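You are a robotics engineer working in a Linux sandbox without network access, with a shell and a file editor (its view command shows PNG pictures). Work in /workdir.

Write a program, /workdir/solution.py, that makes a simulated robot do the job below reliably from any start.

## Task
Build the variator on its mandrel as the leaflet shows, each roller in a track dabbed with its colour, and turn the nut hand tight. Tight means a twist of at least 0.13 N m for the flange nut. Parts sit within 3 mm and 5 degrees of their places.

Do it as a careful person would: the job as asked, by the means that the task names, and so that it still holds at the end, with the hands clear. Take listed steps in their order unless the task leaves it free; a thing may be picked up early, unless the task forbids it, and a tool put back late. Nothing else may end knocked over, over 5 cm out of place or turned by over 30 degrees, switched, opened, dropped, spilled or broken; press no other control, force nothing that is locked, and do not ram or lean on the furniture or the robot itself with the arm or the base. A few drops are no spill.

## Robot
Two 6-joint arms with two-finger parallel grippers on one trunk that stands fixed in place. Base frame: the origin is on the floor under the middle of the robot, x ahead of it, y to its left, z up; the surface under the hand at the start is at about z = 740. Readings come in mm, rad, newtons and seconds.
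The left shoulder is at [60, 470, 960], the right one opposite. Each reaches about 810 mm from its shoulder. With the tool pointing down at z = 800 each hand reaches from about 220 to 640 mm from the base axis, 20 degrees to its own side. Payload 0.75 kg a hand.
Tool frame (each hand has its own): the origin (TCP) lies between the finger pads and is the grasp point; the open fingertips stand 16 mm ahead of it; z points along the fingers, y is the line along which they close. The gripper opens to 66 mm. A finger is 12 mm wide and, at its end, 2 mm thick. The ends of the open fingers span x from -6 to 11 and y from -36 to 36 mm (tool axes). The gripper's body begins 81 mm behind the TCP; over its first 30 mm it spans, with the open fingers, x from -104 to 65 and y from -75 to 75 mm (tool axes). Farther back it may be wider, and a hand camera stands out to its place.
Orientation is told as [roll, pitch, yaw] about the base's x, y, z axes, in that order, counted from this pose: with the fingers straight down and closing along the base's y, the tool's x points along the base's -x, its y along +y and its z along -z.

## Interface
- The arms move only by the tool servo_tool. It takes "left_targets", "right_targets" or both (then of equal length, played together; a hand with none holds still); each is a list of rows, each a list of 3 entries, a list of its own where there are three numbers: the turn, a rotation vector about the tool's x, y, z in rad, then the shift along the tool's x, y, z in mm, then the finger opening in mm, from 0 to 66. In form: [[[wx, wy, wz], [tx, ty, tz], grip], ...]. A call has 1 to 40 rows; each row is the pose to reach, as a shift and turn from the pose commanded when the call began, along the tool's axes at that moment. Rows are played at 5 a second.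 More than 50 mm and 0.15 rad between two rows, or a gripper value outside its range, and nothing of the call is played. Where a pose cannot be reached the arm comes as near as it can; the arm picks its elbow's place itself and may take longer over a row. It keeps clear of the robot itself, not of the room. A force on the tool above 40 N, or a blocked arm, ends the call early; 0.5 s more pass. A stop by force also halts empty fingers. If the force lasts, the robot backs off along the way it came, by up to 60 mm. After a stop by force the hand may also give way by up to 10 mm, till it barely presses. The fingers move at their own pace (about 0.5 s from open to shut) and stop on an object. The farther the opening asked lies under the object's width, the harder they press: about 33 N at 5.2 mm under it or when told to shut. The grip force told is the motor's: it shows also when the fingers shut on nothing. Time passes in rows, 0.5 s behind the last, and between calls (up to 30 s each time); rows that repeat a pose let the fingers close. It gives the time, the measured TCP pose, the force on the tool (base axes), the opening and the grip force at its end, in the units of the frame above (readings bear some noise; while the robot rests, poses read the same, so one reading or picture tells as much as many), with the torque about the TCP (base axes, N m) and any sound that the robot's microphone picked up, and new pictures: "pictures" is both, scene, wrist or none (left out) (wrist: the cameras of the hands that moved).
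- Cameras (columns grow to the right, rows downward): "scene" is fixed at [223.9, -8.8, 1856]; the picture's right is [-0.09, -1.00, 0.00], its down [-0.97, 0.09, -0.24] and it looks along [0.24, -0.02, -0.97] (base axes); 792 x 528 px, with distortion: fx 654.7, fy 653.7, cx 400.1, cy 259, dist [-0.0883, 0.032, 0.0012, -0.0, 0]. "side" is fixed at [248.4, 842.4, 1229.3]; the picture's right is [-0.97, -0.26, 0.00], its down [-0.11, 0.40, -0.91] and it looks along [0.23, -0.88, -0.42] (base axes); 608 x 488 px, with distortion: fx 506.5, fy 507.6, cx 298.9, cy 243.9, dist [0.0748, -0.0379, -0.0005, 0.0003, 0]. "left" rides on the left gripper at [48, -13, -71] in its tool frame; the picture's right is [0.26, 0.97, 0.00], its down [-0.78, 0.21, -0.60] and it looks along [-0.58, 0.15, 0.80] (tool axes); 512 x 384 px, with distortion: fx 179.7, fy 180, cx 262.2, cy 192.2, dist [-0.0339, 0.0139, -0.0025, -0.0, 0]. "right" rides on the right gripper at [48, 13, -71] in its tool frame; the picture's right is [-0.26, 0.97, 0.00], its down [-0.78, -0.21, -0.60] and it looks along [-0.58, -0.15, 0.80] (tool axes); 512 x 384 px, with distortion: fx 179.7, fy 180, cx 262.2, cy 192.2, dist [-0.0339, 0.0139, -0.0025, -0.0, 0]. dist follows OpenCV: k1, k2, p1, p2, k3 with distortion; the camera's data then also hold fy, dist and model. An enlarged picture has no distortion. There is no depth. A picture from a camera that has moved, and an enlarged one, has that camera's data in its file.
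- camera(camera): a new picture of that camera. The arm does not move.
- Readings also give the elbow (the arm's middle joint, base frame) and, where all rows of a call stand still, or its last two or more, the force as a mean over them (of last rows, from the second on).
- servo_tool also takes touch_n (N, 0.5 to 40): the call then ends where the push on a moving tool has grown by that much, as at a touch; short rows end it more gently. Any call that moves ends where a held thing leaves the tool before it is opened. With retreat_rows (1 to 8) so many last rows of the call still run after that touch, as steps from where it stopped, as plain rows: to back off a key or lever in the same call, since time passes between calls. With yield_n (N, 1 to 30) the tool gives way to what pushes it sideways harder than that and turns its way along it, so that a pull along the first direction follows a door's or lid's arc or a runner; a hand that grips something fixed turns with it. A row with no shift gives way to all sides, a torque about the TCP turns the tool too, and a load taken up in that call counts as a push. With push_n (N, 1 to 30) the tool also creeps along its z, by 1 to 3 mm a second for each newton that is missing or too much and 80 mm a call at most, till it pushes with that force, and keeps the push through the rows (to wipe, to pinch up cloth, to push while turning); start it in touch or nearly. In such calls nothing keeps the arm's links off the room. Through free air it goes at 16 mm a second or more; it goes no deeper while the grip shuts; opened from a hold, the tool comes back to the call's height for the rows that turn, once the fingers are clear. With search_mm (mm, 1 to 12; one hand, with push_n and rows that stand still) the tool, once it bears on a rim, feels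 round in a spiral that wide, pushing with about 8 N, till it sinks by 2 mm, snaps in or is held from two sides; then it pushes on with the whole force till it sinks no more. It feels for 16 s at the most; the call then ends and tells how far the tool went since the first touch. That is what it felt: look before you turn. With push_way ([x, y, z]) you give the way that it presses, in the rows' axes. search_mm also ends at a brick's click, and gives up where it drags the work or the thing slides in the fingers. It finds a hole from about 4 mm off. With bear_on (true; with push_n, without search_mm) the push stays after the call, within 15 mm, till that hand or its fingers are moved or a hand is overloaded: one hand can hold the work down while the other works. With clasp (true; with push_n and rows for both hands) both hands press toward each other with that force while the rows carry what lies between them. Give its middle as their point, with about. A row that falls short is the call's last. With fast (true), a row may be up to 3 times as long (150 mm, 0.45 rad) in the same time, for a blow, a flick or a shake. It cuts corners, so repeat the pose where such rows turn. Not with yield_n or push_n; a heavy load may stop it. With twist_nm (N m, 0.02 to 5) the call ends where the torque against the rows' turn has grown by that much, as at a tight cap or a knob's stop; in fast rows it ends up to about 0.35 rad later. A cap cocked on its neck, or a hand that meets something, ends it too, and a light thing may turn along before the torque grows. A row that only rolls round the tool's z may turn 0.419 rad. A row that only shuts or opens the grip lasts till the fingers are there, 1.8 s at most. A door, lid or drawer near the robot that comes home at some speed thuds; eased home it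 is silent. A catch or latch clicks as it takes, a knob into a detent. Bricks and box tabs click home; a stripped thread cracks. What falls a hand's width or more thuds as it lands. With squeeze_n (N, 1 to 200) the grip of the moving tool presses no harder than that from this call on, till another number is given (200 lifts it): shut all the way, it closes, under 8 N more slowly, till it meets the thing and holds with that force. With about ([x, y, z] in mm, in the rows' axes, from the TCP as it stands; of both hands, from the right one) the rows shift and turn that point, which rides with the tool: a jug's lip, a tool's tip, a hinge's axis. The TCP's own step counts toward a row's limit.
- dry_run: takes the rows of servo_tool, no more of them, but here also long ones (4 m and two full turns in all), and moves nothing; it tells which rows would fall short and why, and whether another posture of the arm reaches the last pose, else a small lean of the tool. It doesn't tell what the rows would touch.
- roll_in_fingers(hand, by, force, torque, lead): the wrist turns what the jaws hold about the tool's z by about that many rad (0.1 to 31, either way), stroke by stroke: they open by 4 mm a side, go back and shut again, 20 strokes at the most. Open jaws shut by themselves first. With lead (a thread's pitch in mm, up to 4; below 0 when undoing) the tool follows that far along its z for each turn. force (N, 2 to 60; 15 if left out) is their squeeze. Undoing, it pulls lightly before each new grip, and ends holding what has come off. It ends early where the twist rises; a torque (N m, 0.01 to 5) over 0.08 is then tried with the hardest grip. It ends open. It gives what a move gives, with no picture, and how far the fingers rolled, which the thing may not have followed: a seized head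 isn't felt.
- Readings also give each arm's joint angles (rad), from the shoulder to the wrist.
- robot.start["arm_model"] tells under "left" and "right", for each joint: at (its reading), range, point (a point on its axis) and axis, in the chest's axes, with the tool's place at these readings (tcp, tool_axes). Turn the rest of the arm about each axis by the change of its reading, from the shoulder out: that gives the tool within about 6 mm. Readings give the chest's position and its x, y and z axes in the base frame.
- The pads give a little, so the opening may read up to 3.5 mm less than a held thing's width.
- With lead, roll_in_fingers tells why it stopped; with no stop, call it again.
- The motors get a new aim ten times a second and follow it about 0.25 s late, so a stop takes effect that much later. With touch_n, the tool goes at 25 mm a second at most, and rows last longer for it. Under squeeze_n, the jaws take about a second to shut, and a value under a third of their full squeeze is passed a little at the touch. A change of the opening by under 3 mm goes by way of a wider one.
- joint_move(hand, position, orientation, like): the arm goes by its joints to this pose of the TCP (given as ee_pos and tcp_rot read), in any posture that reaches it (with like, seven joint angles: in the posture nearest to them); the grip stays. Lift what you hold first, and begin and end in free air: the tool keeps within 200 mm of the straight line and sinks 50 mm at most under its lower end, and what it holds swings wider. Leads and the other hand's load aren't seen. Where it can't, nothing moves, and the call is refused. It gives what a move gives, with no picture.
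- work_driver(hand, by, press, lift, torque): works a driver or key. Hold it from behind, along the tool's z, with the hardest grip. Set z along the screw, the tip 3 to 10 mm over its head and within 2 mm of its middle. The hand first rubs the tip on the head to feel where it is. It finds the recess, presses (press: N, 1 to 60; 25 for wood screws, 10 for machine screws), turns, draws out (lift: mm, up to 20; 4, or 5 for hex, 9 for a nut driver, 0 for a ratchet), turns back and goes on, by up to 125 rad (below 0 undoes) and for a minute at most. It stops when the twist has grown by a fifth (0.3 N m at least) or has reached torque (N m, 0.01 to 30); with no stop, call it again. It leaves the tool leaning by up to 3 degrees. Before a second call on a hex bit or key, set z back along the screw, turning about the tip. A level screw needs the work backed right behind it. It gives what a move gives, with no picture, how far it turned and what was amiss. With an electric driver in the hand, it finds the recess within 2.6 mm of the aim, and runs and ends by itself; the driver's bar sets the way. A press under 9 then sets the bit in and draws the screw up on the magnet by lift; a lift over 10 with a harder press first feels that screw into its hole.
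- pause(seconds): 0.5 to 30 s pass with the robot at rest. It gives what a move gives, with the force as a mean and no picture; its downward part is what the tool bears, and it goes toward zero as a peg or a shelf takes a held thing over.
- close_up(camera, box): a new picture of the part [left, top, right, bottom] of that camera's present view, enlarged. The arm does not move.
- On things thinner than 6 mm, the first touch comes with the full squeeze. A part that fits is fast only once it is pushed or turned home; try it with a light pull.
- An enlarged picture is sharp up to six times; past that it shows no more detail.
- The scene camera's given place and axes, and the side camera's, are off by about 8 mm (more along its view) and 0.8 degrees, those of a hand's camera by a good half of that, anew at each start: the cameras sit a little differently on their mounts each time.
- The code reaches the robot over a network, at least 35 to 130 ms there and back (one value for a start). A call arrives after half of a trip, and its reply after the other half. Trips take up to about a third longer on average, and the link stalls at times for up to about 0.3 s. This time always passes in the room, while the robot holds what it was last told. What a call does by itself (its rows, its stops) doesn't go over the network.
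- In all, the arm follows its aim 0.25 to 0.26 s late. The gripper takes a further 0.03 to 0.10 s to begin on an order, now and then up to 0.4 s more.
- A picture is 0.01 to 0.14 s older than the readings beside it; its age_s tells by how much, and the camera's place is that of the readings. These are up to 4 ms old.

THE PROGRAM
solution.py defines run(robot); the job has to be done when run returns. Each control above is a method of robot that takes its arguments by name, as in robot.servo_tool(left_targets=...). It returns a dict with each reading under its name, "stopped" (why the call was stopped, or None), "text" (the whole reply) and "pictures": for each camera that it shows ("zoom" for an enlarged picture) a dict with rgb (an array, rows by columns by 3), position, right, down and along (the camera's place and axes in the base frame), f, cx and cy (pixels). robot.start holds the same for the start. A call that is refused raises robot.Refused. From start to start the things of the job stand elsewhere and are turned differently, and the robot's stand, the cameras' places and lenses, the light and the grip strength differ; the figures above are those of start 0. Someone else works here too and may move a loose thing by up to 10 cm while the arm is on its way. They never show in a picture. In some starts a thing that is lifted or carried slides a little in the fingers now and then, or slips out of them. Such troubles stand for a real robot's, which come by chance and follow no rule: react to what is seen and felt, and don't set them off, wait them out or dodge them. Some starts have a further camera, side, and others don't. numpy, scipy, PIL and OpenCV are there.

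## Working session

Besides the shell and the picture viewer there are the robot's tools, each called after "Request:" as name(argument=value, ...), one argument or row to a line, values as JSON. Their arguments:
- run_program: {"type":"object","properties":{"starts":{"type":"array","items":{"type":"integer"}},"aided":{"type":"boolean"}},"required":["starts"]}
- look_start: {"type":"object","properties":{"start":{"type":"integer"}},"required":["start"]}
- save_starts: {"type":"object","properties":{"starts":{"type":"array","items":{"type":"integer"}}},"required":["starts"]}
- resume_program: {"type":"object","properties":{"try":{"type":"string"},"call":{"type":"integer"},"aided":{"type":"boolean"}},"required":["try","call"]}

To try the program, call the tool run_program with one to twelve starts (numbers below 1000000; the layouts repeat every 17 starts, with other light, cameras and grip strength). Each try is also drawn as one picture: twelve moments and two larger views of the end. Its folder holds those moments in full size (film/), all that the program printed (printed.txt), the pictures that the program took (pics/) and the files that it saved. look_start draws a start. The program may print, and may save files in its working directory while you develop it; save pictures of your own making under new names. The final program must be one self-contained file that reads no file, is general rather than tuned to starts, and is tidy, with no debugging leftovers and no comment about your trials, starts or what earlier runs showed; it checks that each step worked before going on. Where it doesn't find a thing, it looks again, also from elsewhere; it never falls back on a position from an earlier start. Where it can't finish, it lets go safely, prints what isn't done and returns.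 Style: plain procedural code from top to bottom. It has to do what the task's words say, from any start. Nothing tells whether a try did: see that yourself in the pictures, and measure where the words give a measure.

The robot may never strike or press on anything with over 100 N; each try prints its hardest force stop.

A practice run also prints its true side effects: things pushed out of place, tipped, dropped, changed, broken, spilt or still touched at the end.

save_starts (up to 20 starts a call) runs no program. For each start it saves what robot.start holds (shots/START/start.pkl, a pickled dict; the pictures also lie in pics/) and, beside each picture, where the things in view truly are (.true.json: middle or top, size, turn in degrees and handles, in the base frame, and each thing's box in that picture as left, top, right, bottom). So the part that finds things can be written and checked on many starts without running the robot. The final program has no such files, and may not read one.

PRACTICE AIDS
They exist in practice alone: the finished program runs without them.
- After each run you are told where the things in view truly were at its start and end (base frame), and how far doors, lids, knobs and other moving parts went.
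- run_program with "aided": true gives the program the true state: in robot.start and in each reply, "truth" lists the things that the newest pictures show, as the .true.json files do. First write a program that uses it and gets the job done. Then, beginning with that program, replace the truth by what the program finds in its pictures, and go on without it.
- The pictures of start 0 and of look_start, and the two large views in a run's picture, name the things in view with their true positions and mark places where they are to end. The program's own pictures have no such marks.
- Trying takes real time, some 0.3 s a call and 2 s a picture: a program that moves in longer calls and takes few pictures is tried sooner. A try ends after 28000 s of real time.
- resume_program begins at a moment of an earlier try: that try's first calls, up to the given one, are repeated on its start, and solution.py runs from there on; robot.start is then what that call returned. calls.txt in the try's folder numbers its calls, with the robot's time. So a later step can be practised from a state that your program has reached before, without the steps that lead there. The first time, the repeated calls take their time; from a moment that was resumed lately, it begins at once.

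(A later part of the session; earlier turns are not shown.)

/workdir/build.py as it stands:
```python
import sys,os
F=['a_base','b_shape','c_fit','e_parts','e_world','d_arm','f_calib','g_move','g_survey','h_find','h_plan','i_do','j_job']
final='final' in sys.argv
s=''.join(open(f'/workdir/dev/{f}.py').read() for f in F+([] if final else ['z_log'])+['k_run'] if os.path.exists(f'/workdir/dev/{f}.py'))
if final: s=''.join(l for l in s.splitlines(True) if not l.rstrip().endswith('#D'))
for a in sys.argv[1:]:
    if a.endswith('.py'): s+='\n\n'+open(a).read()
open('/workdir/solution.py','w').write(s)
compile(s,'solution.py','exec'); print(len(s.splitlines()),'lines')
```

Request:
run_program(
  starts=[102,103,104,105,106,109,111,112,113,114,116,117],
)

```text
start 102: the program ran to its end; ended at 1724 s after 1088 calls; force stops 0; side effects: none; picture: runs/031_start102/film.png
truly, at the start (base frame, mm): variator mandrel middle [533.0, 18.0, 809.0], turned -151.0 degrees; copper shim middle [374.0, 309.0, 758.0], turned -86.0 degrees; pulley boss middle [537.0, 346.0, 772.0], turned 48.0 degrees; red restrictor ring middle [384.0, 170.0, 759.0], turned -86.0 degrees; sliding pulley face middle [593.0, 228.0, 771.0], turned -95.0 degrees; yellow roller middle [383.0, -160.0, 758.0], turned -180.0 degrees; blue roller middle [428.0, -160.0, 758.0], turned -180.0 degrees; yellow roller middle [383.0, -208.0, 758.0], turned -180.0 degrees; blue roller middle [428.0, -208.0, 758.0], turned -180.0 degrees; yellow roller middle [383.0, -256.0, 758.0], turned -180.0 degrees; blue roller middle [428.0, -256.0, 758.0], turned -180.0 degrees; ramp plate middle [366.0, -383.0, 754.0], turned 72.0 degrees; nylon slider middle [600.0, -388.0, 747.0],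 turned 100.0 degrees; nylon slider middle [311.0, -89.0, 747.0], turned 126.0 degrees; nylon slider middle [563.0, -363.0, 747.0], turned -116.0 degrees; starter gear middle [533.0, -298.0, 758.0], turned -90.0 degrees
truly, at the end (base frame, mm): variator mandrel middle [533.0, 18.0, 809.0], turned -151.0 degrees; copper shim middle [533.0, 18.0, 802.0], turned 138.0 degrees; pulley boss middle [533.0, 18.0, 826.0], turned 155.0 degrees; red restrictor ring middle [533.0, 18.0, 805.0], turned -72.0 degrees; sliding pulley face middle [533.0, 18.0, 829.0], turned -131.0 degrees; yellow roller middle [528.0, -12.0, 829.0], turned 79.0 degrees; blue roller middle [505.0, 9.0, 829.0], turned 19.0 degrees; yellow roller middle [511.0, 38.0, 829.0], turned -41.0 degrees; blue roller middle [540.0, 47.0, 829.0], turned -101.0 degrees; yellow roller middle [562.0, 27.0, 829.0], turned -161.0 degrees; blue roller middle [556.0, -2.0, 829.0], turned 135.0 degrees; ramp plate middle [533.0, 18.0, 850.0], turned -12.0 degrees; nylon slider middle [576.0, 9.0, 844.0], turned -11.0 degrees; nylon slider middle [504.0, -15.0, 844.0], turned -131.0 degrees; starter gear middle [533.0, 18.0, 862.0], turned 29.0 degrees; crank washer middle [533.0, 18.0, 867.0], turned 10.0 degrees
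The variator is built and the nut is tight.

start 103: the program ran to its end; ended at 2066 s after 1519 calls; force stops 0; side effects: none; picture: runs/031_start103/film.png
truly, at the start (base frame, mm): variator mandrel middle [652.0, 136.0, 809.0], turned 91.0 degrees; copper shim middle [431.0, 468.0, 758.0], turned -89.0 degrees; pulley boss middle [527.0, 197.0, 763.0], turned -114.0 degrees; red restrictor ring middle [435.0, 328.0, 759.0], turned -89.0 degrees; sliding pulley face middle [480.0, 68.0, 762.0], turned 163.0 degrees; yellow roller middle [448.0, -83.0, 758.0], turned -177.0 degrees; blue roller middle [493.0, -81.0, 758.0], turned -177.0 degrees; yellow roller middle [450.0, -131.0, 758.0], turned -177.0 degrees; blue roller middle [495.0, -129.0, 758.0], turned -177.0 degrees; yellow roller middle [452.0, -179.0, 758.0], turned -177.0 degrees; blue roller middle [497.0, -177.0, 758.0], turned -177.0 degrees; ramp plate middle [641.0, -33.0, 758.0], turned 38.0 degrees; nylon slider middle [397.0, -133.0, 746.0], turned 34.0 degrees; nylon slider middle [727.0, -201.0, 747.0], turned 53.0 degrees; nylon slider middle [386.0, -93.0, 746.0], turned -172.0 degrees; starter gear middle [603.0, -215.0, 758.0], turned -87.0 degrees
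truly, at the end (base frame, mm): variator mandrel middle [653.0, 136.0, 809.0], turned 91.0 degrees; copper shim middle [653.0, 136.0, 802.0], turned 143.0 degrees; pulley boss middle [653.0, 136.0, 826.0], turned -37.0 degrees; red restrictor ring middle [653.0, 136.0, 805.0], turned -67.0 degrees; sliding pulley face middle [653.0, 136.0, 829.0], turned 31.0 degrees; yellow roller middle [667.0, 163.0, 829.0], turned -119.0 degrees; blue roller middle [637.0, 161.0, 829.0], turned 121.0 degrees; yellow roller middle [668.0, 110.0, 829.0], turned 121.0 degrees; blue roller middle [682.0, 137.0, 829.0], turned -179.0 degrees; yellow roller middle [412.0, 29.0, 749.0], turned 4.0 degrees; blue roller middle [638.0, 110.0, 829.0], turned 61.0 degrees; ramp plate middle [641.0, -33.0, 758.0], turned 38.0 degrees; nylon slider middle [397.0, -133.0, 746.0], turned 34.0 degrees; nylon slider middle [727.0, -201.0, 747.0], turned 53.0 degrees; nylon slider middle [386.0, -93.0, 746.0], turned -172.0 degrees; starter gear middle [603.0, -215.0, 758.0], turned -87.0 degrees
Stopped: out of time
Not done: roller, ramp plate, nylon slider, nylon slider, nylon slider, starter gear, washer, flange nut, tightening the nut

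start 104: the program ran to its end; ended at 1236 s after 722 calls; force stops 0; side effects: none; picture: runs/031_start104/film.png
truly, at the start (base frame, mm): variator mandrel middle [430.0, 78.0, 809.0], turned -97.0 degrees; copper shim middle [266.0, 398.0, 758.0], turned -89.0 degrees; pulley boss middle [267.0, 125.0, 763.0], turned 73.0 degrees; red restrictor ring middle [269.0, 258.0, 759.0], turned -89.0 degrees; sliding pulley face middle [480.0, 325.0, 771.0], turned 170.0 degrees; yellow roller middle [285.0, -113.0, 758.0], turned -176.0 degrees; blue roller middle [330.0, -109.0, 758.0], turned -176.0 degrees; yellow roller middle [289.0, -161.0, 758.0], turned -176.0 degrees; blue roller middle [334.0, -157.0, 758.0], turned -176.0 degrees; yellow roller middle [293.0, -208.0, 758.0], turned -176.0 degrees; blue roller middle [337.0, -205.0, 758.0], turned -176.0 degrees; ramp plate middle [434.0, -129.0, 764.0], turned -86.0 degrees; nylon slider middle [266.0, -337.0, 747.0], turned 61.0 degrees; nylon slider middle [569.0, -120.0, 747.0], turned -69.0 degrees; nylon slider middle [583.0, -271.0, 747.0], turned 87.0 degrees; starter gear middle [445.0, -239.0, 758.0], turned -86.0 degrees
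truly, at the end (base frame, mm): variator mandrel middle [430.0, 78.0, 809.0], turned -97.0 degrees; copper shim middle [430.0, 78.0, 802.0], turned -62.0 degrees; pulley boss middle [430.0, 78.0, 826.0], turned 86.0 degrees; red restrictor ring middle [430.0, 78.0, 805.0], turned 27.0 degrees; sliding pulley face middle [430.0, 78.0, 829.0], turned -157.0 degrees; yellow roller middle [460.0, 75.0, 829.0], turned 173.0 degrees; blue roller middle [443.0, 50.0, 829.0], turned -67.0 degrees; yellow roller middle [419.0, 105.0, 829.0], turned -67.0 degrees; blue roller middle [447.0, 102.0, 829.0], turned -127.0 degrees; yellow roller middle [413.0, 53.0, 829.0], turned -126.0 degrees; blue roller middle [401.0, 82.0, 829.0], turned -7.0 degrees; ramp plate middle [430.0, 78.0, 850.0], turned -158.0 degrees; nylon slider middle [390.0, 61.0, 844.0], turned -157.0 degrees; nylon slider middle [465.0, 51.0, 844.0], turned -37.0 degrees; nylon slider middle [436.0, 121.0, 844.0], turned 83.0 degrees; starter gear middle [430.0, 77.0, 862.0], turned 37.0 degrees
The variator is built and the nut is tight.

start 105: the program ran to its end; ended at 1552 s after 990 calls; force stops 0; side effects: none; picture: runs/031_start105/film.png
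truly, at the start (base frame, mm): variator mandrel middle [376.0, 126.0, 809.0], turned -177.0 degrees; copper shim middle [370.0, 460.0, 758.0], turned -98.0 degrees; pulley boss middle [422.0, 319.0, 772.0], turned -45.0 degrees; red restrictor ring middle [351.0, 321.0, 759.0], turned -98.0 degrees; sliding pulley face middle [526.0, 409.0, 771.0], turned 167.0 degrees; yellow roller middle [339.0, -77.0, 758.0], turned 4.0 degrees; blue roller middle [383.0, -74.0, 758.0], turned 4.0 degrees; yellow roller middle [342.0, -125.0, 758.0], turned 4.0 degrees; blue roller middle [387.0, -122.0, 758.0], turned 4.0 degrees; yellow roller middle [345.0, -173.0, 758.0], turned 4.0 degrees; blue roller middle [390.0, -170.0, 758.0], turned 4.0 degrees; ramp plate middle [612.0, -226.0, 755.0], turned 89.0 degrees; nylon slider middle [267.0, -74.0, 747.0], turned 152.0 degrees; nylon slider middle [459.0, 13.0, 747.0], turned 78.0 degrees; nylon slider middle [442.0, -38.0, 756.0], turned 13.0 degrees; starter gear middle [499.0, -204.0, 758.0], turned -86.0 degrees
truly, at the end (base frame, mm): variator mandrel middle [376.0, 126.0, 809.0], turned -177.0 degrees; copper shim middle [376.0, 126.0, 802.0], turned -152.0 degrees; pulley boss middle [376.0, 126.0, 826.0], turned -123.0 degrees; red restrictor ring middle [376.0, 126.0, 805.0], turned 172.0 degrees; sliding pulley face middle [376.0, 126.0, 829.0], turned -107.0 degrees; yellow roller middle [382.0, 97.0, 829.0], turned -77.0 degrees; blue roller middle [404.0, 117.0, 829.0], turned 163.0 degrees; yellow roller middle [398.0, 147.0, 829.0], turned -137.0 degrees; blue roller middle [369.0, 155.0, 829.0], turned -77.0 degrees; yellow roller middle [347.0, 134.0, 829.0], turned -17.0 degrees; blue roller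 middle [355.0, 106.0, 829.0], turned 43.0 degrees; ramp plate middle [376.0, 126.0, 850.0], turned 132.0 degrees; nylon slider middle [363.0, 84.0, 844.0], turned -107.0 degrees; nylon slider middle [346.0, 159.0, 844.0], turned 133.0 degrees; nylon slider middle [419.0, 136.0, 844.0], turned 12.0 degrees; starter gear middle [375.0, 126.0, 862.0], turned -141.0 degrees
The variator is built and the nut is tight.

start 106: the program ran to its end; ended at 1516 s after 898 calls; force stops 0; side effects: none; picture: runs/031_start106/film.png
truly, at the start (base frame, mm): variator mandrel middle [529.0, 77.0, 809.0], turned -177.0 degrees; copper shim middle [435.0, 386.0, 758.0], turned -97.0 degrees; pulley boss middle [475.0, -26.0, 763.0], turned 99.0 degrees; red restrictor ring middle [417.0, 248.0, 759.0], turned -97.0 degrees; sliding pulley face middle [541.0, 361.0, 772.0], turned -119.0 degrees; yellow roller middle [379.0, -126.0, 758.0], turned 175.0 degrees; blue roller middle [424.0, -131.0, 758.0], turned 175.0 degrees; yellow roller middle [374.0, -174.0, 758.0], turned 175.0 degrees; blue roller middle [419.0, -178.0, 758.0], turned 175.0 degrees; yellow roller middle [370.0, -222.0, 758.0], turned 175.0 degrees; blue roller middle [414.0, -226.0, 758.0], turned 175.0 degrees; ramp plate middle [605.0, -108.0, 756.0], turned 96.0 degrees; nylon slider middle [602.0, -249.0, 756.0], turned -78.0 degrees; nylon slider middle [363.0, -51.0, 747.0], turned -5.0 degrees; nylon slider middle [695.0, -230.0, 747.0], turned -29.0 degrees; starter gear middle [514.0, -278.0, 758.0], turned -95.0 degrees
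truly, at the end (base frame, mm): variator mandrel middle [529.0, 77.0, 809.0], turned -177.0 degrees; copper shim middle [529.0, 77.0, 802.0], turned 148.0 degrees; pulley boss middle [529.0, 77.0, 826.0], turned 52.0 degrees; red restrictor ring middle [530.0, 77.0, 805.0], turned 139.0 degrees; sliding pulley face middle [529.0, 77.0, 829.0], turned -38.0 degrees; yellow roller middle [559.0, 73.0, 829.0], turned -8.0 degrees; blue roller middle [547.0, 100.0, 829.0], turned -128.0 degrees; yellow roller middle [519.0, 104.0, 829.0], turned -68.0 degrees; blue roller middle [541.0, 49.0, 829.0], turned -68.0 degrees; yellow roller middle [511.0, 53.0, 829.0], turned -125.0 degrees; blue roller middle [500.0, 81.0, 829.0], turned -8.0 degrees; ramp plate middle [530.0, 77.0, 850.0], turned -159.0 degrees; nylon slider middle [488.0, 60.0, 844.0], turned -158.0 degrees; nylon slider middle [564.0, 50.0, 844.0], turned -39.0 degrees; nylon slider middle [536.0, 121.0, 844.0], turned 81.0 degrees; starter gear middle [529.0, 77.0, 862.0], turned -160.0 degrees
The variator is built and the nut is tight.

start 109: the program ran to its end; ended at 1587 s after 1042 calls; force stops 0; side effects: none; picture: runs/031_start109/film.png
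truly, at the start (base frame, mm): variator mandrel middle [505.0, 27.0, 809.0], turned -99.0 degrees; copper shim middle [353.0, 382.0, 758.0], turned -90.0 degrees; pulley boss middle [418.0, 454.0, 763.0], turned -46.0 degrees; red restrictor ring middle [353.0, 242.0, 759.0], turned -90.0 degrees; sliding pulley face middle [454.0, 187.0, 768.0], turned -98.0 degrees; yellow roller middle [332.0, -148.0, 758.0], turned -176.0 degrees; blue roller middle [377.0, -144.0, 758.0], turned -176.0 degrees; yellow roller middle [335.0, -195.0, 758.0], turned -176.0 degrees; blue roller middle [380.0, -192.0, 758.0], turned -176.0 degrees; yellow roller middle [338.0, -243.0, 758.0], turned -176.0 degrees; blue roller middle [383.0, -240.0, 758.0], turned -176.0 degrees; ramp plate middle [480.0, -165.0, 764.0], turned -86.0 degrees; nylon slider middle [649.0, -277.0, 747.0], turned 1.0 degrees; nylon slider middle [610.0, -183.0, 747.0], turned 62.0 degrees; nylon slider middle [548.0, -307.0, 756.0], turned 67.0 degrees; starter gear middle [491.0, -275.0, 758.0], turned -86.0 degrees
truly, at the end (base frame, mm): variator mandrel middle [505.0, 27.0, 809.0], turned -99.0 degrees; copper shim middle [505.0, 27.0, 802.0], turned 169.0 degrees; pulley boss middle [505.0, 27.0, 826.0], turned -162.0 degrees; red restrictor ring middle [505.0, 27.0, 805.0], turned -100.0 degrees; sliding pulley face middle [505.0, 27.0, 829.0], turned -101.0 degrees; yellow roller middle [475.0, 33.0, 829.0], turned -11.0 degrees; blue roller middle [486.0, 4.0, 829.0], turned 49.0 degrees; yellow roller middle [524.0, 50.0, 829.0], turned -130.0 degrees; blue roller middle [495.0, 54.0, 829.0], turned -71.0 degrees; yellow roller middle [514.0, -2.0, 829.0], turned 109.0 degrees; blue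 roller middle [533.0, 21.0, 829.0], turned 169.0 degrees; ramp plate middle [505.0, 27.0, 850.0], turned -101.0 degrees; nylon slider middle [471.0, 56.0, 844.0], turned 139.0 degrees; nylon slider middle [547.0, 41.0, 844.0], turned 19.0 degrees; nylon slider middle [497.0, -16.0, 844.0], turned -101.0 degrees; starter gear middle [505.0, 27.0, 862.0], turned -160.0 degrees
The variator is built and the nut is tight.

start 111: the program ran to its end; ended at 2034 s after 1465 calls; force stops 0; side effects: none; picture: runs/031_start111/film.png
truly, at the start (base frame, mm): variator mandrel middle [632.0, 138.0, 809.0], turned -57.0 degrees; copper shim middle [467.0, 437.0, 758.0], turned -85.0 degrees; pulley boss middle [397.0, 506.0, 752.0], turned -172.0 degrees; red restrictor ring middle [479.0, 297.0, 759.0], turned -85.0 degrees; sliding pulley face middle [429.0, 188.0, 762.0], turned 174.0 degrees; yellow roller middle [448.0, -68.0, 758.0], turned -180.0 degrees; blue roller middle [493.0, -68.0, 758.0], turned -180.0 degrees; yellow roller middle [448.0, -116.0, 758.0], turned -180.0 degrees; blue roller middle [493.0, -116.0, 758.0], turned -180.0 degrees; yellow roller middle [448.0, -164.0, 758.0], turned -180.0 degrees; blue roller middle [493.0, -164.0, 758.0], turned -180.0 degrees; ramp plate middle [593.0, -36.0, 758.0], turned -164.0 degrees; nylon slider middle [538.0, -263.0, 747.0], turned -154.0 degrees; nylon slider middle [492.0, -298.0, 747.0], turned 116.0 degrees; nylon slider middle [424.0, 81.0, 747.0], turned 64.0 degrees; starter gear middle [598.0, -206.0, 758.0], turned -90.0 degrees
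truly, at the end (base frame, mm): variator mandrel middle [632.0, 138.0, 809.0], turned -57.0 degrees; copper shim middle [632.0, 138.0, 802.0], turned 123.0 degrees; pulley boss middle [632.0, 138.0, 826.0], turned 69.0 degrees; red restrictor ring middle [631.0, 138.0, 805.0], turned 62.0 degrees; sliding pulley face middle [632.0, 138.0, 829.0], turned -169.0 degrees; yellow roller middle [609.0, 119.0, 829.0], turned 41.0 degrees; blue roller middle [637.0, 108.0, 829.0], turned 101.0 degrees; yellow roller middle [660.0, 127.0, 829.0], turned 160.0 degrees; blue roller middle [654.0, 157.0, 829.0], turned -139.0 degrees; yellow roller middle [626.0, 166.0, 829.0], turned -79.0 degrees; blue roller middle [603.0, 147.0, 829.0], turned -19.0 degrees; ramp plate middle [632.0, 138.0, 850.0], turned -169.0 degrees; nylon slider middle [437.0, -331.0, 747.0], turned -120.0 degrees; nylon slider middle [424.0, 28.0, 747.0], turned -174.0 degrees; nylon slider middle [588.0, 129.0, 844.0], turned -171.0 degrees; starter gear middle [598.0, -206.0, 758.0], turned -90.0 degrees
Stopped: out of time
Not done: nylon slider, nylon slider, starter gear, washer, flange nut, tightening the nut

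start 112: the program ran to its end; ended at 1893 s after 1098 calls; force stops 0; side effects: none; picture: runs/031_start112/film.png
truly, at the start (base frame, mm): variator mandrel middle [382.0, 126.0, 809.0], turned -6.0 degrees; copper shim middle [382.0, 478.0, 758.0], turned -99.0 degrees; pulley boss middle [488.0, 468.0, 772.0], turned 18.0 degrees; red restrictor ring middle [360.0, 340.0, 759.0], turned -99.0 degrees; sliding pulley face middle [567.0, 295.0, 771.0], turned 80.0 degrees; yellow roller middle [332.0, -105.0, 758.0], turned -177.0 degrees; blue roller middle [377.0, -103.0, 758.0], turned -177.0 degrees; yellow roller middle [335.0, -153.0, 758.0], turned -177.0 degrees; blue roller middle [380.0, -151.0, 758.0], turned -177.0 degrees; yellow roller middle [337.0, -201.0, 758.0], turned -177.0 degrees; blue roller middle [382.0, -199.0, 758.0], turned -177.0 degrees; ramp plate middle [480.0, -125.0, 764.0], turned -87.0 degrees; nylon slider middle [513.0, -13.0, 747.0], turned 0.0 degrees; nylon slider middle [640.0, -260.0, 747.0], turned 157.0 degrees; nylon slider middle [655.0, -177.0, 747.0], turned -63.0 degrees; starter gear middle [489.0, -235.0, 758.0], turned -87.0 degrees
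truly, at the end (base frame, mm): variator mandrel middle [382.0, 126.0, 809.0], turned -6.0 degrees; copper shim middle [382.0, 126.0, 802.0], turned 92.0 degrees; pulley boss middle [382.0, 126.0, 826.0], turned 152.0 degrees; red restrictor ring middle [382.0, 126.0, 805.0], turned 100.0 degrees; sliding pulley face middle [382.0, 126.0, 829.0], turned 149.0 degrees; yellow roller middle [397.0, 100.0, 829.0], turned 120.0 degrees; blue roller middle [412.0, 125.0, 829.0], turned 179.0 degrees; yellow roller middle [397.0, 151.0, 829.0], turned -121.0 degrees; blue roller middle [368.0, 152.0, 829.0], turned -61.0 degrees; yellow roller middle [352.0, 127.0, 829.0], turned -2.0 degrees; blue roller middle [367.0, 100.0, 829.0], turned -121.0 degrees; ramp plate middle [381.0, 126.0, 850.0], turned 29.0 degrees; nylon slider middle [341.0, 151.0, 850.0], turned -27.0 degrees; nylon slider middle [381.0, 83.0, 844.0], turned -91.0 degrees; nylon slider middle [421.0, 148.0, 844.0], turned 29.0 degrees; starter gear middle [382.0, 126.0, 862.0], turned 46.0 degrees
The variator is built and the nut is tight.

start 113: the program ran to its end; ended at 1385 s after 880 calls; force stops 0; side effects: none; picture: runs/031_start113/film.png
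truly, at the start (base frame, mm): variator mandrel middle [466.0, 61.0, 809.0], turned -17.0 degrees; copper shim middle [432.0, 393.0, 758.0], turned -97.0 degrees; pulley boss middle [340.0, 331.0, 763.0], turned 107.0 degrees; red restrictor ring middle [415.0, 254.0, 759.0], turned -97.0 degrees; sliding pulley face middle [615.0, 313.0, 771.0], turned 6.0 degrees; yellow roller middle [398.0, -118.0, 758.0], turned 180.0 degrees; blue roller middle [443.0, -118.0, 758.0], turned 180.0 degrees; yellow roller middle [398.0, -166.0, 758.0], turned 180.0 degrees; blue roller middle [443.0, -166.0, 758.0], turned 180.0 degrees; yellow roller middle [398.0, -214.0, 758.0], turned 180.0 degrees; blue roller middle [443.0, -214.0, 758.0], turned 180.0 degrees; ramp plate middle [691.0, -292.0, 754.0], turned -115.0 degrees; nylon slider middle [342.0, -99.0, 747.0], turned 114.0 degrees; nylon slider middle [616.0, -62.0, 749.0], turned -45.0 degrees; nylon slider middle [434.0, -66.0, 746.0], turned -104.0 degrees; starter gear middle [548.0, -256.0, 758.0], turned -90.0 degrees
truly, at the end (base frame, mm): variator mandrel middle [466.0, 60.0, 809.0], turned -17.0 degrees; copper shim middle [466.0, 60.0, 802.0], turned -71.0 degrees; pulley boss middle [466.0, 60.0, 826.0], turned 133.0 degrees; red restrictor ring middle [466.0, 60.0, 805.0], turned -128.0 degrees; sliding pulley face middle [466.0, 60.0, 829.0], turned 14.0 degrees; yellow roller middle [473.0, 31.0, 829.0], turned 104.0 degrees; blue roller middle [444.0, 39.0, 829.0], turned 44.0 degrees; yellow roller middle [487.0, 81.0, 829.0], turned -136.0 degrees; blue roller middle [494.0, 52.0, 829.0], turned 164.0 degrees; yellow roller middle [436.0, 68.0, 829.0], turned -16.0 degrees; blue roller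 middle [458.0, 89.0, 829.0], turned -76.0 degrees; ramp plate middle [466.0, 60.0, 850.0], turned -107.0 degrees; nylon slider middle [508.0, 70.0, 844.0], turned 14.0 degrees; nylon slider middle [435.0, 92.0, 844.0], turned 134.0 degrees; nylon slider middle [453.0, 18.0, 844.0], turned -106.0 degrees; starter gear middle [466.0, 60.0, 862.0], turned 22.0 degrees
The variator is built and the nut is tight.

start 114: the program ran to its end; ended at 1051 s after 652 calls; force stops 0; side effects: none; picture: runs/031_start114/film.png
truly, at the start (base frame, mm): variator mandrel middle [330.0, 91.0, 809.0], turned -6.0 degrees; copper shim middle [367.0, 386.0, 758.0], turned -92.0 degrees; pulley boss middle [520.0, 399.0, 772.0], turned -4.0 degrees; red restrictor ring middle [362.0, 246.0, 759.0], turned -92.0 degrees; sliding pulley face middle [525.0, 219.0, 771.0], turned -161.0 degrees; yellow roller middle [332.0, -151.0, 758.0], turned -179.0 degrees; blue roller middle [377.0, -150.0, 758.0], turned -179.0 degrees; yellow roller middle [333.0, -199.0, 758.0], turned -179.0 degrees; blue roller middle [378.0, -198.0, 758.0], turned -179.0 degrees; yellow roller middle [334.0, -247.0, 758.0], turned -179.0 degrees; blue roller middle [379.0, -246.0, 758.0], turned -179.0 degrees; ramp plate middle [341.0, -389.0, 749.0], turned 15.0 degrees; nylon slider middle [286.0, -6.0, 747.0], turned -31.0 degrees; nylon slider middle [567.0, -233.0, 756.0], turned -114.0 degrees; nylon slider middle [603.0, -22.0, 747.0], turned 140.0 degrees; starter gear middle [484.0, -287.0, 758.0], turned -89.0 degrees
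truly, at the end (base frame, mm): variator mandrel middle [330.0, 91.0, 809.0], turned -6.0 degrees; copper shim middle [330.0, 91.0, 802.0], turned -138.0 degrees; pulley boss middle [330.0, 91.0, 826.0], turned -63.0 degrees; red restrictor ring middle [330.0, 91.0, 805.0], turned -138.0 degrees; sliding pulley face middle [329.0, 91.0, 829.0], turned 91.0 degrees; yellow roller middle [314.0, 116.0, 829.0], turned -59.0 degrees; blue roller middle [300.0, 91.0, 829.0], turned -179.0 degrees; yellow roller middle [359.0, 91.0, 829.0], turned 1.0 degrees; blue roller middle [344.0, 66.0, 829.0], turned -59.0 degrees; yellow roller middle [315.0, 65.0, 829.0], turned 61.0 degrees; blue roller middle [344.0, 118.0, 829.0], turned 61.0 degrees; ramp plate middle [330.0, 91.0, 850.0], turned -29.0 degrees; nylon slider middle [368.0, 70.0, 844.0], turned -30.0 degrees; nylon slider middle [291.0, 69.0, 844.0], turned -149.0 degrees; nylon slider middle [329.0, 135.0, 844.0], turned 91.0 degrees; starter gear middle [330.0, 91.0, 862.0], turned -2.0 degrees
The variator is built and the nut is tight.

start 116: the program ran to its end; ended at 1702 s after 1060 calls; force stops 0; side effects: none; picture: runs/031_start116/film.png
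truly, at the start (base frame, mm): variator mandrel middle [566.0, 46.0, 809.0], turned -171.0 degrees; copper shim middle [433.0, 355.0, 758.0], turned -90.0 degrees; pulley boss middle [341.0, 357.0, 763.0], turned 31.0 degrees; red restrictor ring middle [432.0, 215.0, 759.0], turned -90.0 degrees; sliding pulley face middle [550.0, 402.0, 770.0], turned -109.0 degrees; yellow roller middle [398.0, -168.0, 758.0], turned -180.0 degrees; blue roller middle [443.0, -168.0, 758.0], turned -180.0 degrees; yellow roller middle [398.0, -216.0, 758.0], turned -180.0 degrees; blue roller middle [443.0, -216.0, 758.0], turned -180.0 degrees; yellow roller middle [398.0, -264.0, 758.0], turned -180.0 degrees; blue roller middle [443.0, -264.0, 758.0], turned -180.0 degrees; ramp plate middle [627.0, -208.0, 758.0], turned 10.0 degrees; nylon slider middle [437.0, -356.0, 747.0], turned -91.0 degrees; nylon slider middle [585.0, -91.0, 747.0], turned -136.0 degrees; nylon slider middle [631.0, -72.0, 747.0], turned 44.0 degrees; starter gear middle [548.0, -306.0, 758.0], turned -90.0 degrees
truly, at the end (base frame, mm): variator mandrel middle [566.0, 46.0, 809.0], turned -171.0 degrees; copper shim middle [566.0, 46.0, 802.0], turned -161.0 degrees; pulley boss middle [566.0, 46.0, 826.0], turned -12.0 degrees; red restrictor ring middle [566.0, 46.0, 805.0], turned -131.0 degrees; sliding pulley face middle [566.0, 46.0, 829.0], turned -16.0 degrees; yellow roller middle [595.0, 53.0, 829.0], turned 14.0 degrees; blue roller middle [586.0, 25.0, 829.0], turned 134.0 degrees; yellow roller middle [558.0, 18.0, 829.0], turned 73.0 degrees; blue roller middle [537.0, 40.0, 829.0], turned -166.0 degrees; yellow roller middle [546.0, 68.0, 829.0], turned -46.0 degrees; blue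 roller middle [574.0, 76.0, 829.0], turned -106.0 degrees; ramp plate middle [565.0, 47.0, 850.0], turned -17.0 degrees; nylon slider middle [534.0, 16.0, 844.0], turned -137.0 degrees; nylon slider middle [556.0, 89.0, 844.0], turned 104.0 degrees; nylon slider middle [608.0, 34.0, 844.0], turned -18.0 degrees; starter gear middle [566.0, 46.0, 862.0], turned -152.0 degrees
The variator is built and the nut is tight.

start 117: the program ran to its end; ended at 1306 s after 822 calls; force stops 0; side effects: none; picture: runs/031_start117/film.png
truly, at the start (base frame, mm): variator mandrel middle [463.0, 112.0, 809.0], turned -90.0 degrees; copper shim middle [367.0, 480.0, 758.0], turned -94.0 degrees; pulley boss middle [308.0, 34.0, 763.0], turned -38.0 degrees; red restrictor ring middle [357.0, 341.0, 759.0], turned -94.0 degrees; sliding pulley face middle [514.0, 310.0, 771.0], turned -5.0 degrees; yellow roller middle [362.0, -94.0, 758.0], turned 180.0 degrees; blue roller middle [407.0, -94.0, 758.0], turned 180.0 degrees; yellow roller middle [362.0, -142.0, 758.0], turned 180.0 degrees; blue roller middle [407.0, -142.0, 758.0], turned 180.0 degrees; yellow roller middle [362.0, -190.0, 758.0], turned 180.0 degrees; blue roller middle [407.0, -190.0, 758.0], turned 180.0 degrees; ramp plate middle [389.0, -338.0, 749.0], turned 144.0 degrees; nylon slider middle [332.0, -151.0, 756.0], turned -169.0 degrees; nylon slider middle [288.0, -85.0, 747.0], turned -79.0 degrees; nylon slider middle [414.0, 11.0, 747.0], turned 60.0 degrees; starter gear middle [512.0, -232.0, 758.0], turned -90.0 degrees
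truly, at the end (base frame, mm): variator mandrel middle [463.0, 112.0, 809.0], turned -90.0 degrees; copper shim middle [463.0, 112.0, 802.0], turned -99.0 degrees; pulley boss middle [463.0, 112.0, 826.0], turned -41.0 degrees; red restrictor ring middle [464.0, 112.0, 805.0], turned 81.0 degrees; sliding pulley face middle [463.0, 112.0, 829.0], turned 118.0 degrees; yellow roller middle [490.0, 126.0, 829.0], turned -152.0 degrees; blue roller middle [489.0, 96.0, 829.0], turned 148.0 degrees; yellow roller middle [439.0, 127.0, 829.0], turned -32.0 degrees; blue roller middle [465.0, 141.0, 829.0], turned -92.0 degrees; yellow roller middle [462.0, 81.0, 829.0], turned 88.0 degrees; blue roller middle [437.0, 98.0, 829.0], turned 28.0 degrees; ramp plate middle [463.0, 112.0, 850.0], turned 117.0 degrees; nylon slider middle [440.0, 74.0, 844.0], turned -122.0 degrees; nylon slider middle [507.0, 110.0, 844.0], turned -3.0 degrees; nylon slider middle [443.0, 151.0, 844.0], turned 117.0 degrees; starter gear middle [463.0, 112.0, 862.0], turned 30.0 degrees
The variator is built and the nut is tight.
```

```bash
cd /workdir && awk 'NR%2==0{print $3}' mem.log | sort -n | tail -1; head -2 mem.log; cp -r dev dev_bak_031; python3 build.py final && cp solution.py solution_031_final.py && python3 build.py; cat sb.py tv.py; grep -c SETBACK runs/031_*/trace.txt; grep SETBACK runs/031_*/trace.txt
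```

```text
3342
05:07:53
Mem:            3984         391        3483          13         361        3592
2076 lines
2192 lines
import sys,glob,re
n=int(sys.argv[2]) if len(sys.argv)>2 else 4
most=int(sys.argv[3]) if len(sys.argv)>3 else 9
for d in sorted(glob.glob('/workdir/runs/'+sys.argv[1]+'*')):
    L=[re.sub(r'\s+',' ',l).strip()[:150] for l in open(d+'/trace.txt') if 'CHECKP' not in l]
    print('==',d.split('/')[-1],len(L), L[-1][:10]); last=-1; c=0
    for i,l in enumerate(L):
        if 'SETBACK' in l and c<most:
            c+=1
            for j in range(max(last+1,i-n),i+1): print('  ' if j<i else '>>',L[j])
            last=i
import sys,glob,re
d=glob.glob('/workdir/runs/'+sys.argv[1]+'*')[0]; a,b=int(sys.argv[2]),int(sys.argv[3])
for l in open(d+'/trace.txt'):
    if 'CHECKP' not in l and a<=int(l.split()[0])<=b: print(re.sub(r'\s+',' ',l).replace('[ ','[').replace(' ]',']').strip()[:140])
runs/031_start102/trace.txt:1
runs/031_start103/trace.txt:5
runs/031_start104/trace.txt:0
runs/031_start105/trace.txt:2
runs/031_start106/trace.txt:0
runs/031_start109/trace.txt:2
runs/031_start111/trace.txt:4
runs/031_start112/trace.txt:2
runs/031_start113/trace.txt:0
runs/031_start114/trace.txt:0
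runs/031_start116/trace.txt:0
runs/031_start117/trace.txt:1
runs/031_start102/trace.txt: 571   831 SETBACK the nylon slider is not where it was
runs/031_start103/trace.txt: 424   716 SETBACK the hand met something on its way down
runs/031_start103/trace.txt: 794  1182 SETBACK the hand met something on its way down
runs/031_start103/trace.txt: 976  1413 SETBACK the hand met something on its way down
runs/031_start103/trace.txt:1320  1824 SETBACK the roller does not go down
runs/031_start103/trace.txt:1514  2055 SETBACK the roller does not go down
runs/031_start105/trace.txt: 795  1140 SETBACK the nylon slider is not in its seat
runs/031_start105/trace.txt: 799  1153 SETBACK the nylon slider is not where it was
runs/031_start109/trace.txt: 607   835 SETBACK the nylon slider does not go down
runs/031_start109/trace.txt: 704   979 SETBACK the hand met something on its way down
runs/031_start111/trace.txt: 112   159 SETBACK the boss is not where it was
runs/031_start111/trace.txt: 236   325 SETBACK the fingers did not close on the part
runs/031_start111/trace.txt: 696  1013 SETBACK the ramp plate is not in its seat
runs/031_start111/trace.txt:1163  1593 SETBACK a part slipped in the fingers
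runs/031_start112/trace.txt: 825  1373 SETBACK the flange nut was not found
runs/031_start112/trace.txt: 923  1554 SETBACK the flange nut was not found
runs/031_start117/trace.txt: 115   164 SETBACK the boss is not where it was
```

```bash
cd /workdir && python3 sb.py 031 7 6 | cut -c1-130 | grep -v "start10[346]\|start11[346]" | head -150
```

```text
== 031_start102 806 1086 1717 
   564 814 crept to [-0.55 0.52 22.04] force [0.6 0.8 1.5]
   565 816 crept to [ 0.67 0.86 13.07] force [1.9 2.2 6.5]
   565 816 left 13.07 lift 0
   568 820 seated ramp plate v145 0.82
   568 820 off [-0.24 0.01 -0.3 -0.09 0.02 -0.03]
   568 820 MOVE nylon slider left 11.93 1 30
   571 831 loose nylon slider v146 0.12
>> 571 831 SETBACK the nylon slider is not where it was
   406 694 off [ 0.11 0.18 -0.02 0.01 0.03 -0.01]
   409 698 settled [ -4.41 2.23 -10.21] [11. -3.8 8.6]
   412 702 settled [-2.1 -0.23 -7.66] [-3.2 2. 10.9]
   415 705 settled [-1.38 -0.47 -6.77] [-3.2 1.2 14.2]
   418 709 settled [-2.17 0.2 -6.95] [-1.7 1.9 17.1]
   421 712 settled [-2.02 -0.04 -6.85] [-4.6 3.4 19. ]
   424 716 settled [-1.51 0.6 -6.67] [-5. 3.8 17.8]
>> 424 716 SETBACK the hand met something on its way down
   776 1159 off [-0.41 0.59 -0.37 0.17 0.09 -0.39]
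   779 1163 settled [ -3.27 2.73 -10.9 ] [ 5.4 -1.8 8.1]
   782 1167 settled [ -0.89 0.21 -10.41] [-7.7 2.2 12.7]
   785 1171 settled [-1.9 1.15 -9.53] [-10.1 2.9 17.9]
   788 1174 settled [-1.11 0.64 -9.09] [-8.7 2.5 18.3]
   791 1178 settled [-0.75 0.01 -8.82] [-0.3 1.4 24.7]
   794 1182 settled [-1.61 0.38 -8.41] [ 8. -1.8 27.9]
>> 794 1182 SETBACK the hand met something on its way down
   958 1390 off [-0.24 0.22 0.05 -0.13 -0.05 -4.44]
   961 1394 settled [-1.26 2.75 -7.1 ] [-18.5 5.7 2.8]
   964 1398 settled [-1.02 -0.05 -6.95] [-11.9 4.1 4.3]
   967 1401 settled [-1.24 0.58 -6.91] [-6.8 1.7 6.5]
   970 1405 settled [1.73 1.53 1.13] [-18.3 5.6 2.1]
   973 1409 settled [1.21 0.09 1.32] [-19.6 6.3 1.7]
   976 1413 settled [-2.43 1.58 -7.33] [-15.9 5.4 2.4]
>> 976 1413 SETBACK the hand met something on its way down
   1308 1804 settled [-2.98 2.51 -5.8 ] [ 9.2 -2. 12.5]
   1311 1807 settled [ 0.48 0.17 -6.02] [-2.4 2.4 15.7]
   1314 1811 settled [-1.57 0.42 -5.91] [-11.5 5.9 17. ]
   1315 1812 crept to [ 3.18 0.34 15.91] force [-8.9 4.5 8.6]
   1315 1812 left 15.91 lift 4
   1317 1819 crept to [-6.61 3.1 6.95] force [-6.1 10.7 6.9]
   1318 1820 crept to [-5.88 1.76 6.93] force [-5. 11.3 7. ]
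>> 1320 1824 SETBACK the roller does not go down
   1502 2035 settled [-1.73 3.02 -5.81] [-5.5 3.7 12.5]
   1505 2038 settled [-3.41 2.04 -5.9 ] [ 2.3 0.1 14.4]
   1508 2042 settled [-0.66 0.51 -5.52] [-4. 2.3 13.3]
   1509 2043 crept to [ 0.33 1.08 15.73] force [-8.1 2.8 9.6]
   1509 2043 left 15.73 lift 3
   1511 2050 crept to [-11.03 7.03 8.34] force [-6.8 11.6 5.8]
   1512 2051 crept to [-9.88 5.32 8.22] force [-6.5 11.2 7.1]
>> 1514 2055 SETBACK the roller does not go down
== 031_start105 832 988 1546 n
   794 1140 off [ 0.27 -0.1 -0.02 0. 0.01 0.08]
   794 1140 work sliding pulley face v185 0.48
   794 1140 off [ 0.96 0.59 0.15 0.38 -0.07 -6.84]
   794 1140 work ramp plate v185 0.73
   794 1140 off [-0.53 -0.56 -0.17 0.24 -0.05 -0.78]
   795 1140 seated nylon slider v186 0.63
   795 1140 off [ 1.2 -4.95 -0.33 0.02 -3.07 -7.05]
>> 795 1140 SETBACK the nylon slider is not in its seat
   797 1144 MOVE nylon slider left 5.19 0 30.64
   799 1153 loose nylon slider v187 0.47
>> 799 1153 SETBACK the nylon slider is not where it was
== 031_start109 817 1040 1579 
   600 818 off [-0.61 0.03 0.04 -0.14 0.02 -8.77]
   600 818 work ramp plate v150 0.77
   600 818 off [ 0.12 0.23 0.27 -0.3 -0.01 2.32]
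   602 828 crept to [-1.17 1.49 26.49] force [-11.2 -2.1 3.4]
   603 829 crept to [-0.98 1.21 18.42] force [-9.6 -1.8 3.5]
   604 831 crept to [-0.99 0.95 9.89] force [-10.6 -1.2 5.1]
   605 832 crept to [-0.69 0.84 9.59] force [-11.7 -2.7 10.8]
>> 607 835 SETBACK the nylon slider does not go down
   686 958 moved [ 0.36 0.45 0.01 -0.08 0.02 0.66]
   689 962 settled [-1.48 -0.55 -2.84] [-9.3 -6.7 12.1]
   692 966 settled [-0.53 -0.93 -2.42] [-7.7 -3.6 9.5]
   695 969 settled [ 0.46 -0.04 -2.87] [-10.1 -6.9 12.1]
   698 972 settled [-0.8 -0.6 -3.19] [-9.5 -6.2 11.8]
   701 976 settled [-0.28 -0.36 -2.43] [-9.2 -6.3 11.2]
   704 979 settled [-0.16 -0.04 -3.2 ] [-9.5 -5.3 11.4]
>> 704 979 SETBACK the hand met something on its way down
== 031_start111 1058 1462 2025 
   106 147 crept to [ 1.32 -0.1 5.92] force [ 3.2 -0.4 6.7]
   107 148 crept to [ 1.42 -0.1 5.82] force [0.1 0.8 7.5]
   107 148 left 5.82 lift 3
   110 153 seated copper shim v57 0.88
   110 153 off [-0.16 -0.09 0.95 0.17 1.39 0.01]
   110 153 MOVE boss left 14.14 1 36
   112 159 loose boss v58 0.16
>> 112 159 SETBACK the boss is not where it was
   227 308 off [ 0.1 -0.18 0.56 0.34 0.85 -3.42]
   227 308 MOVE sliding pulley face left 13.29 1 44.9
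   229 315 loose sliding pulley face v105 0.78
   229 315 moved [-0.49 -0.62 -1.14 0.01 -0.17 0.03]
   232 320 settled [ 1.3 0.27 -0.44] [-1.2 1. 5.2]
   235 324 settled [0.62 0.18 0.76] [-1.7 2.7 3.4]
   236 325 closed 40.3 for 32.9
>> 236 325 SETBACK the fingers did not close on the part
   688 1001 left 10.01 lift 0
   691 1004 seated ramp plate v191 0.18
   691 1004 off [ 2.64 -4.27 -1.03 0.11 0.04 -0.89]
   694 1010 seated ramp plate v192 0.61
   694 1010 off [ 0.16 -0.27 10.08 -0.23 -0.26 2.93]
   696 1013 seated ramp plate v193 0.62
   696 1013 off [ 0.19 -0.28 10.1 -0.23 -0.23 2.88]
>> 696 1013 SETBACK the ramp plate is not in its seat
   1148 1573 moved [-0.89 -0.08 0.54 -0.5 -1.09 -0.42]
   1151 1577 settled [-0.59 -0.23 -1.97] [-1.2 0.2 4. ]
   1154 1580 settled [-0.65 -0.49 -1.86] [-4.4 -1.4 4.5]
   1157 1584 settled [ 0.19 -0.4 -1.98] [-2.3 0.3 4. ]
   1160 1588 settled [-0.16 -0.58 -1.76] [4.7 3.1 6.7]
   1161 1589 closed 20.3 for 22.14
   1162 1590 PUT nylon slider right None inf None None
>> 1163 1593 SETBACK a part slipped in the fingers
== 031_start112 714 1096 1886 
   808 1321 examine flange nut v230 [0.43]
   811 1331 examine flange nut v231 [0.25]
   814 1340 examine flange nut v232 [0.13]
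   817 1349 examine flange nut v233 [0.49]
   820 1360 examine flange nut v234 [0.15]
   823 1370 examine flange nut v235 [0.4]
   825 1373 examine flange nut v236 [0.14]
>> 825 1373 SETBACK the flange nut was not found
   908 1514 examine flange nut v285 [0.13]
   911 1524 examine flange nut v286 [0.5]
   913 1527 examine flange nut v287 [0.33]
   915 1530 examine flange nut v288 [0.31]
   917 1533 examine flange nut v289 [0.43]
   920 1544 examine flange nut v290 [0.15]
   923 1554 examine flange nut v291 [0.32]
>> 923 1554 SETBACK the flange nut was not found
== 031_start117 632 820 1299 n
   109 154 crept to [0.1 0.18 5.78] force [ 2.7 -2.7 10.8]
   110 155 crept to [0.1 0.18 5.88] force [ 3.5 -2. 7.5]
   110 155 left 5.88 lift 3
   113 159 seated copper shim v57 0.75
   113 159 off [ 0.17 0.26 0.03 0.34 -0.33 0.01]
   113 159 MOVE boss left 10.43 1 36
   115 164 loose boss v58 0.08
>> 115 164 SETBACK the boss is not where it was
```

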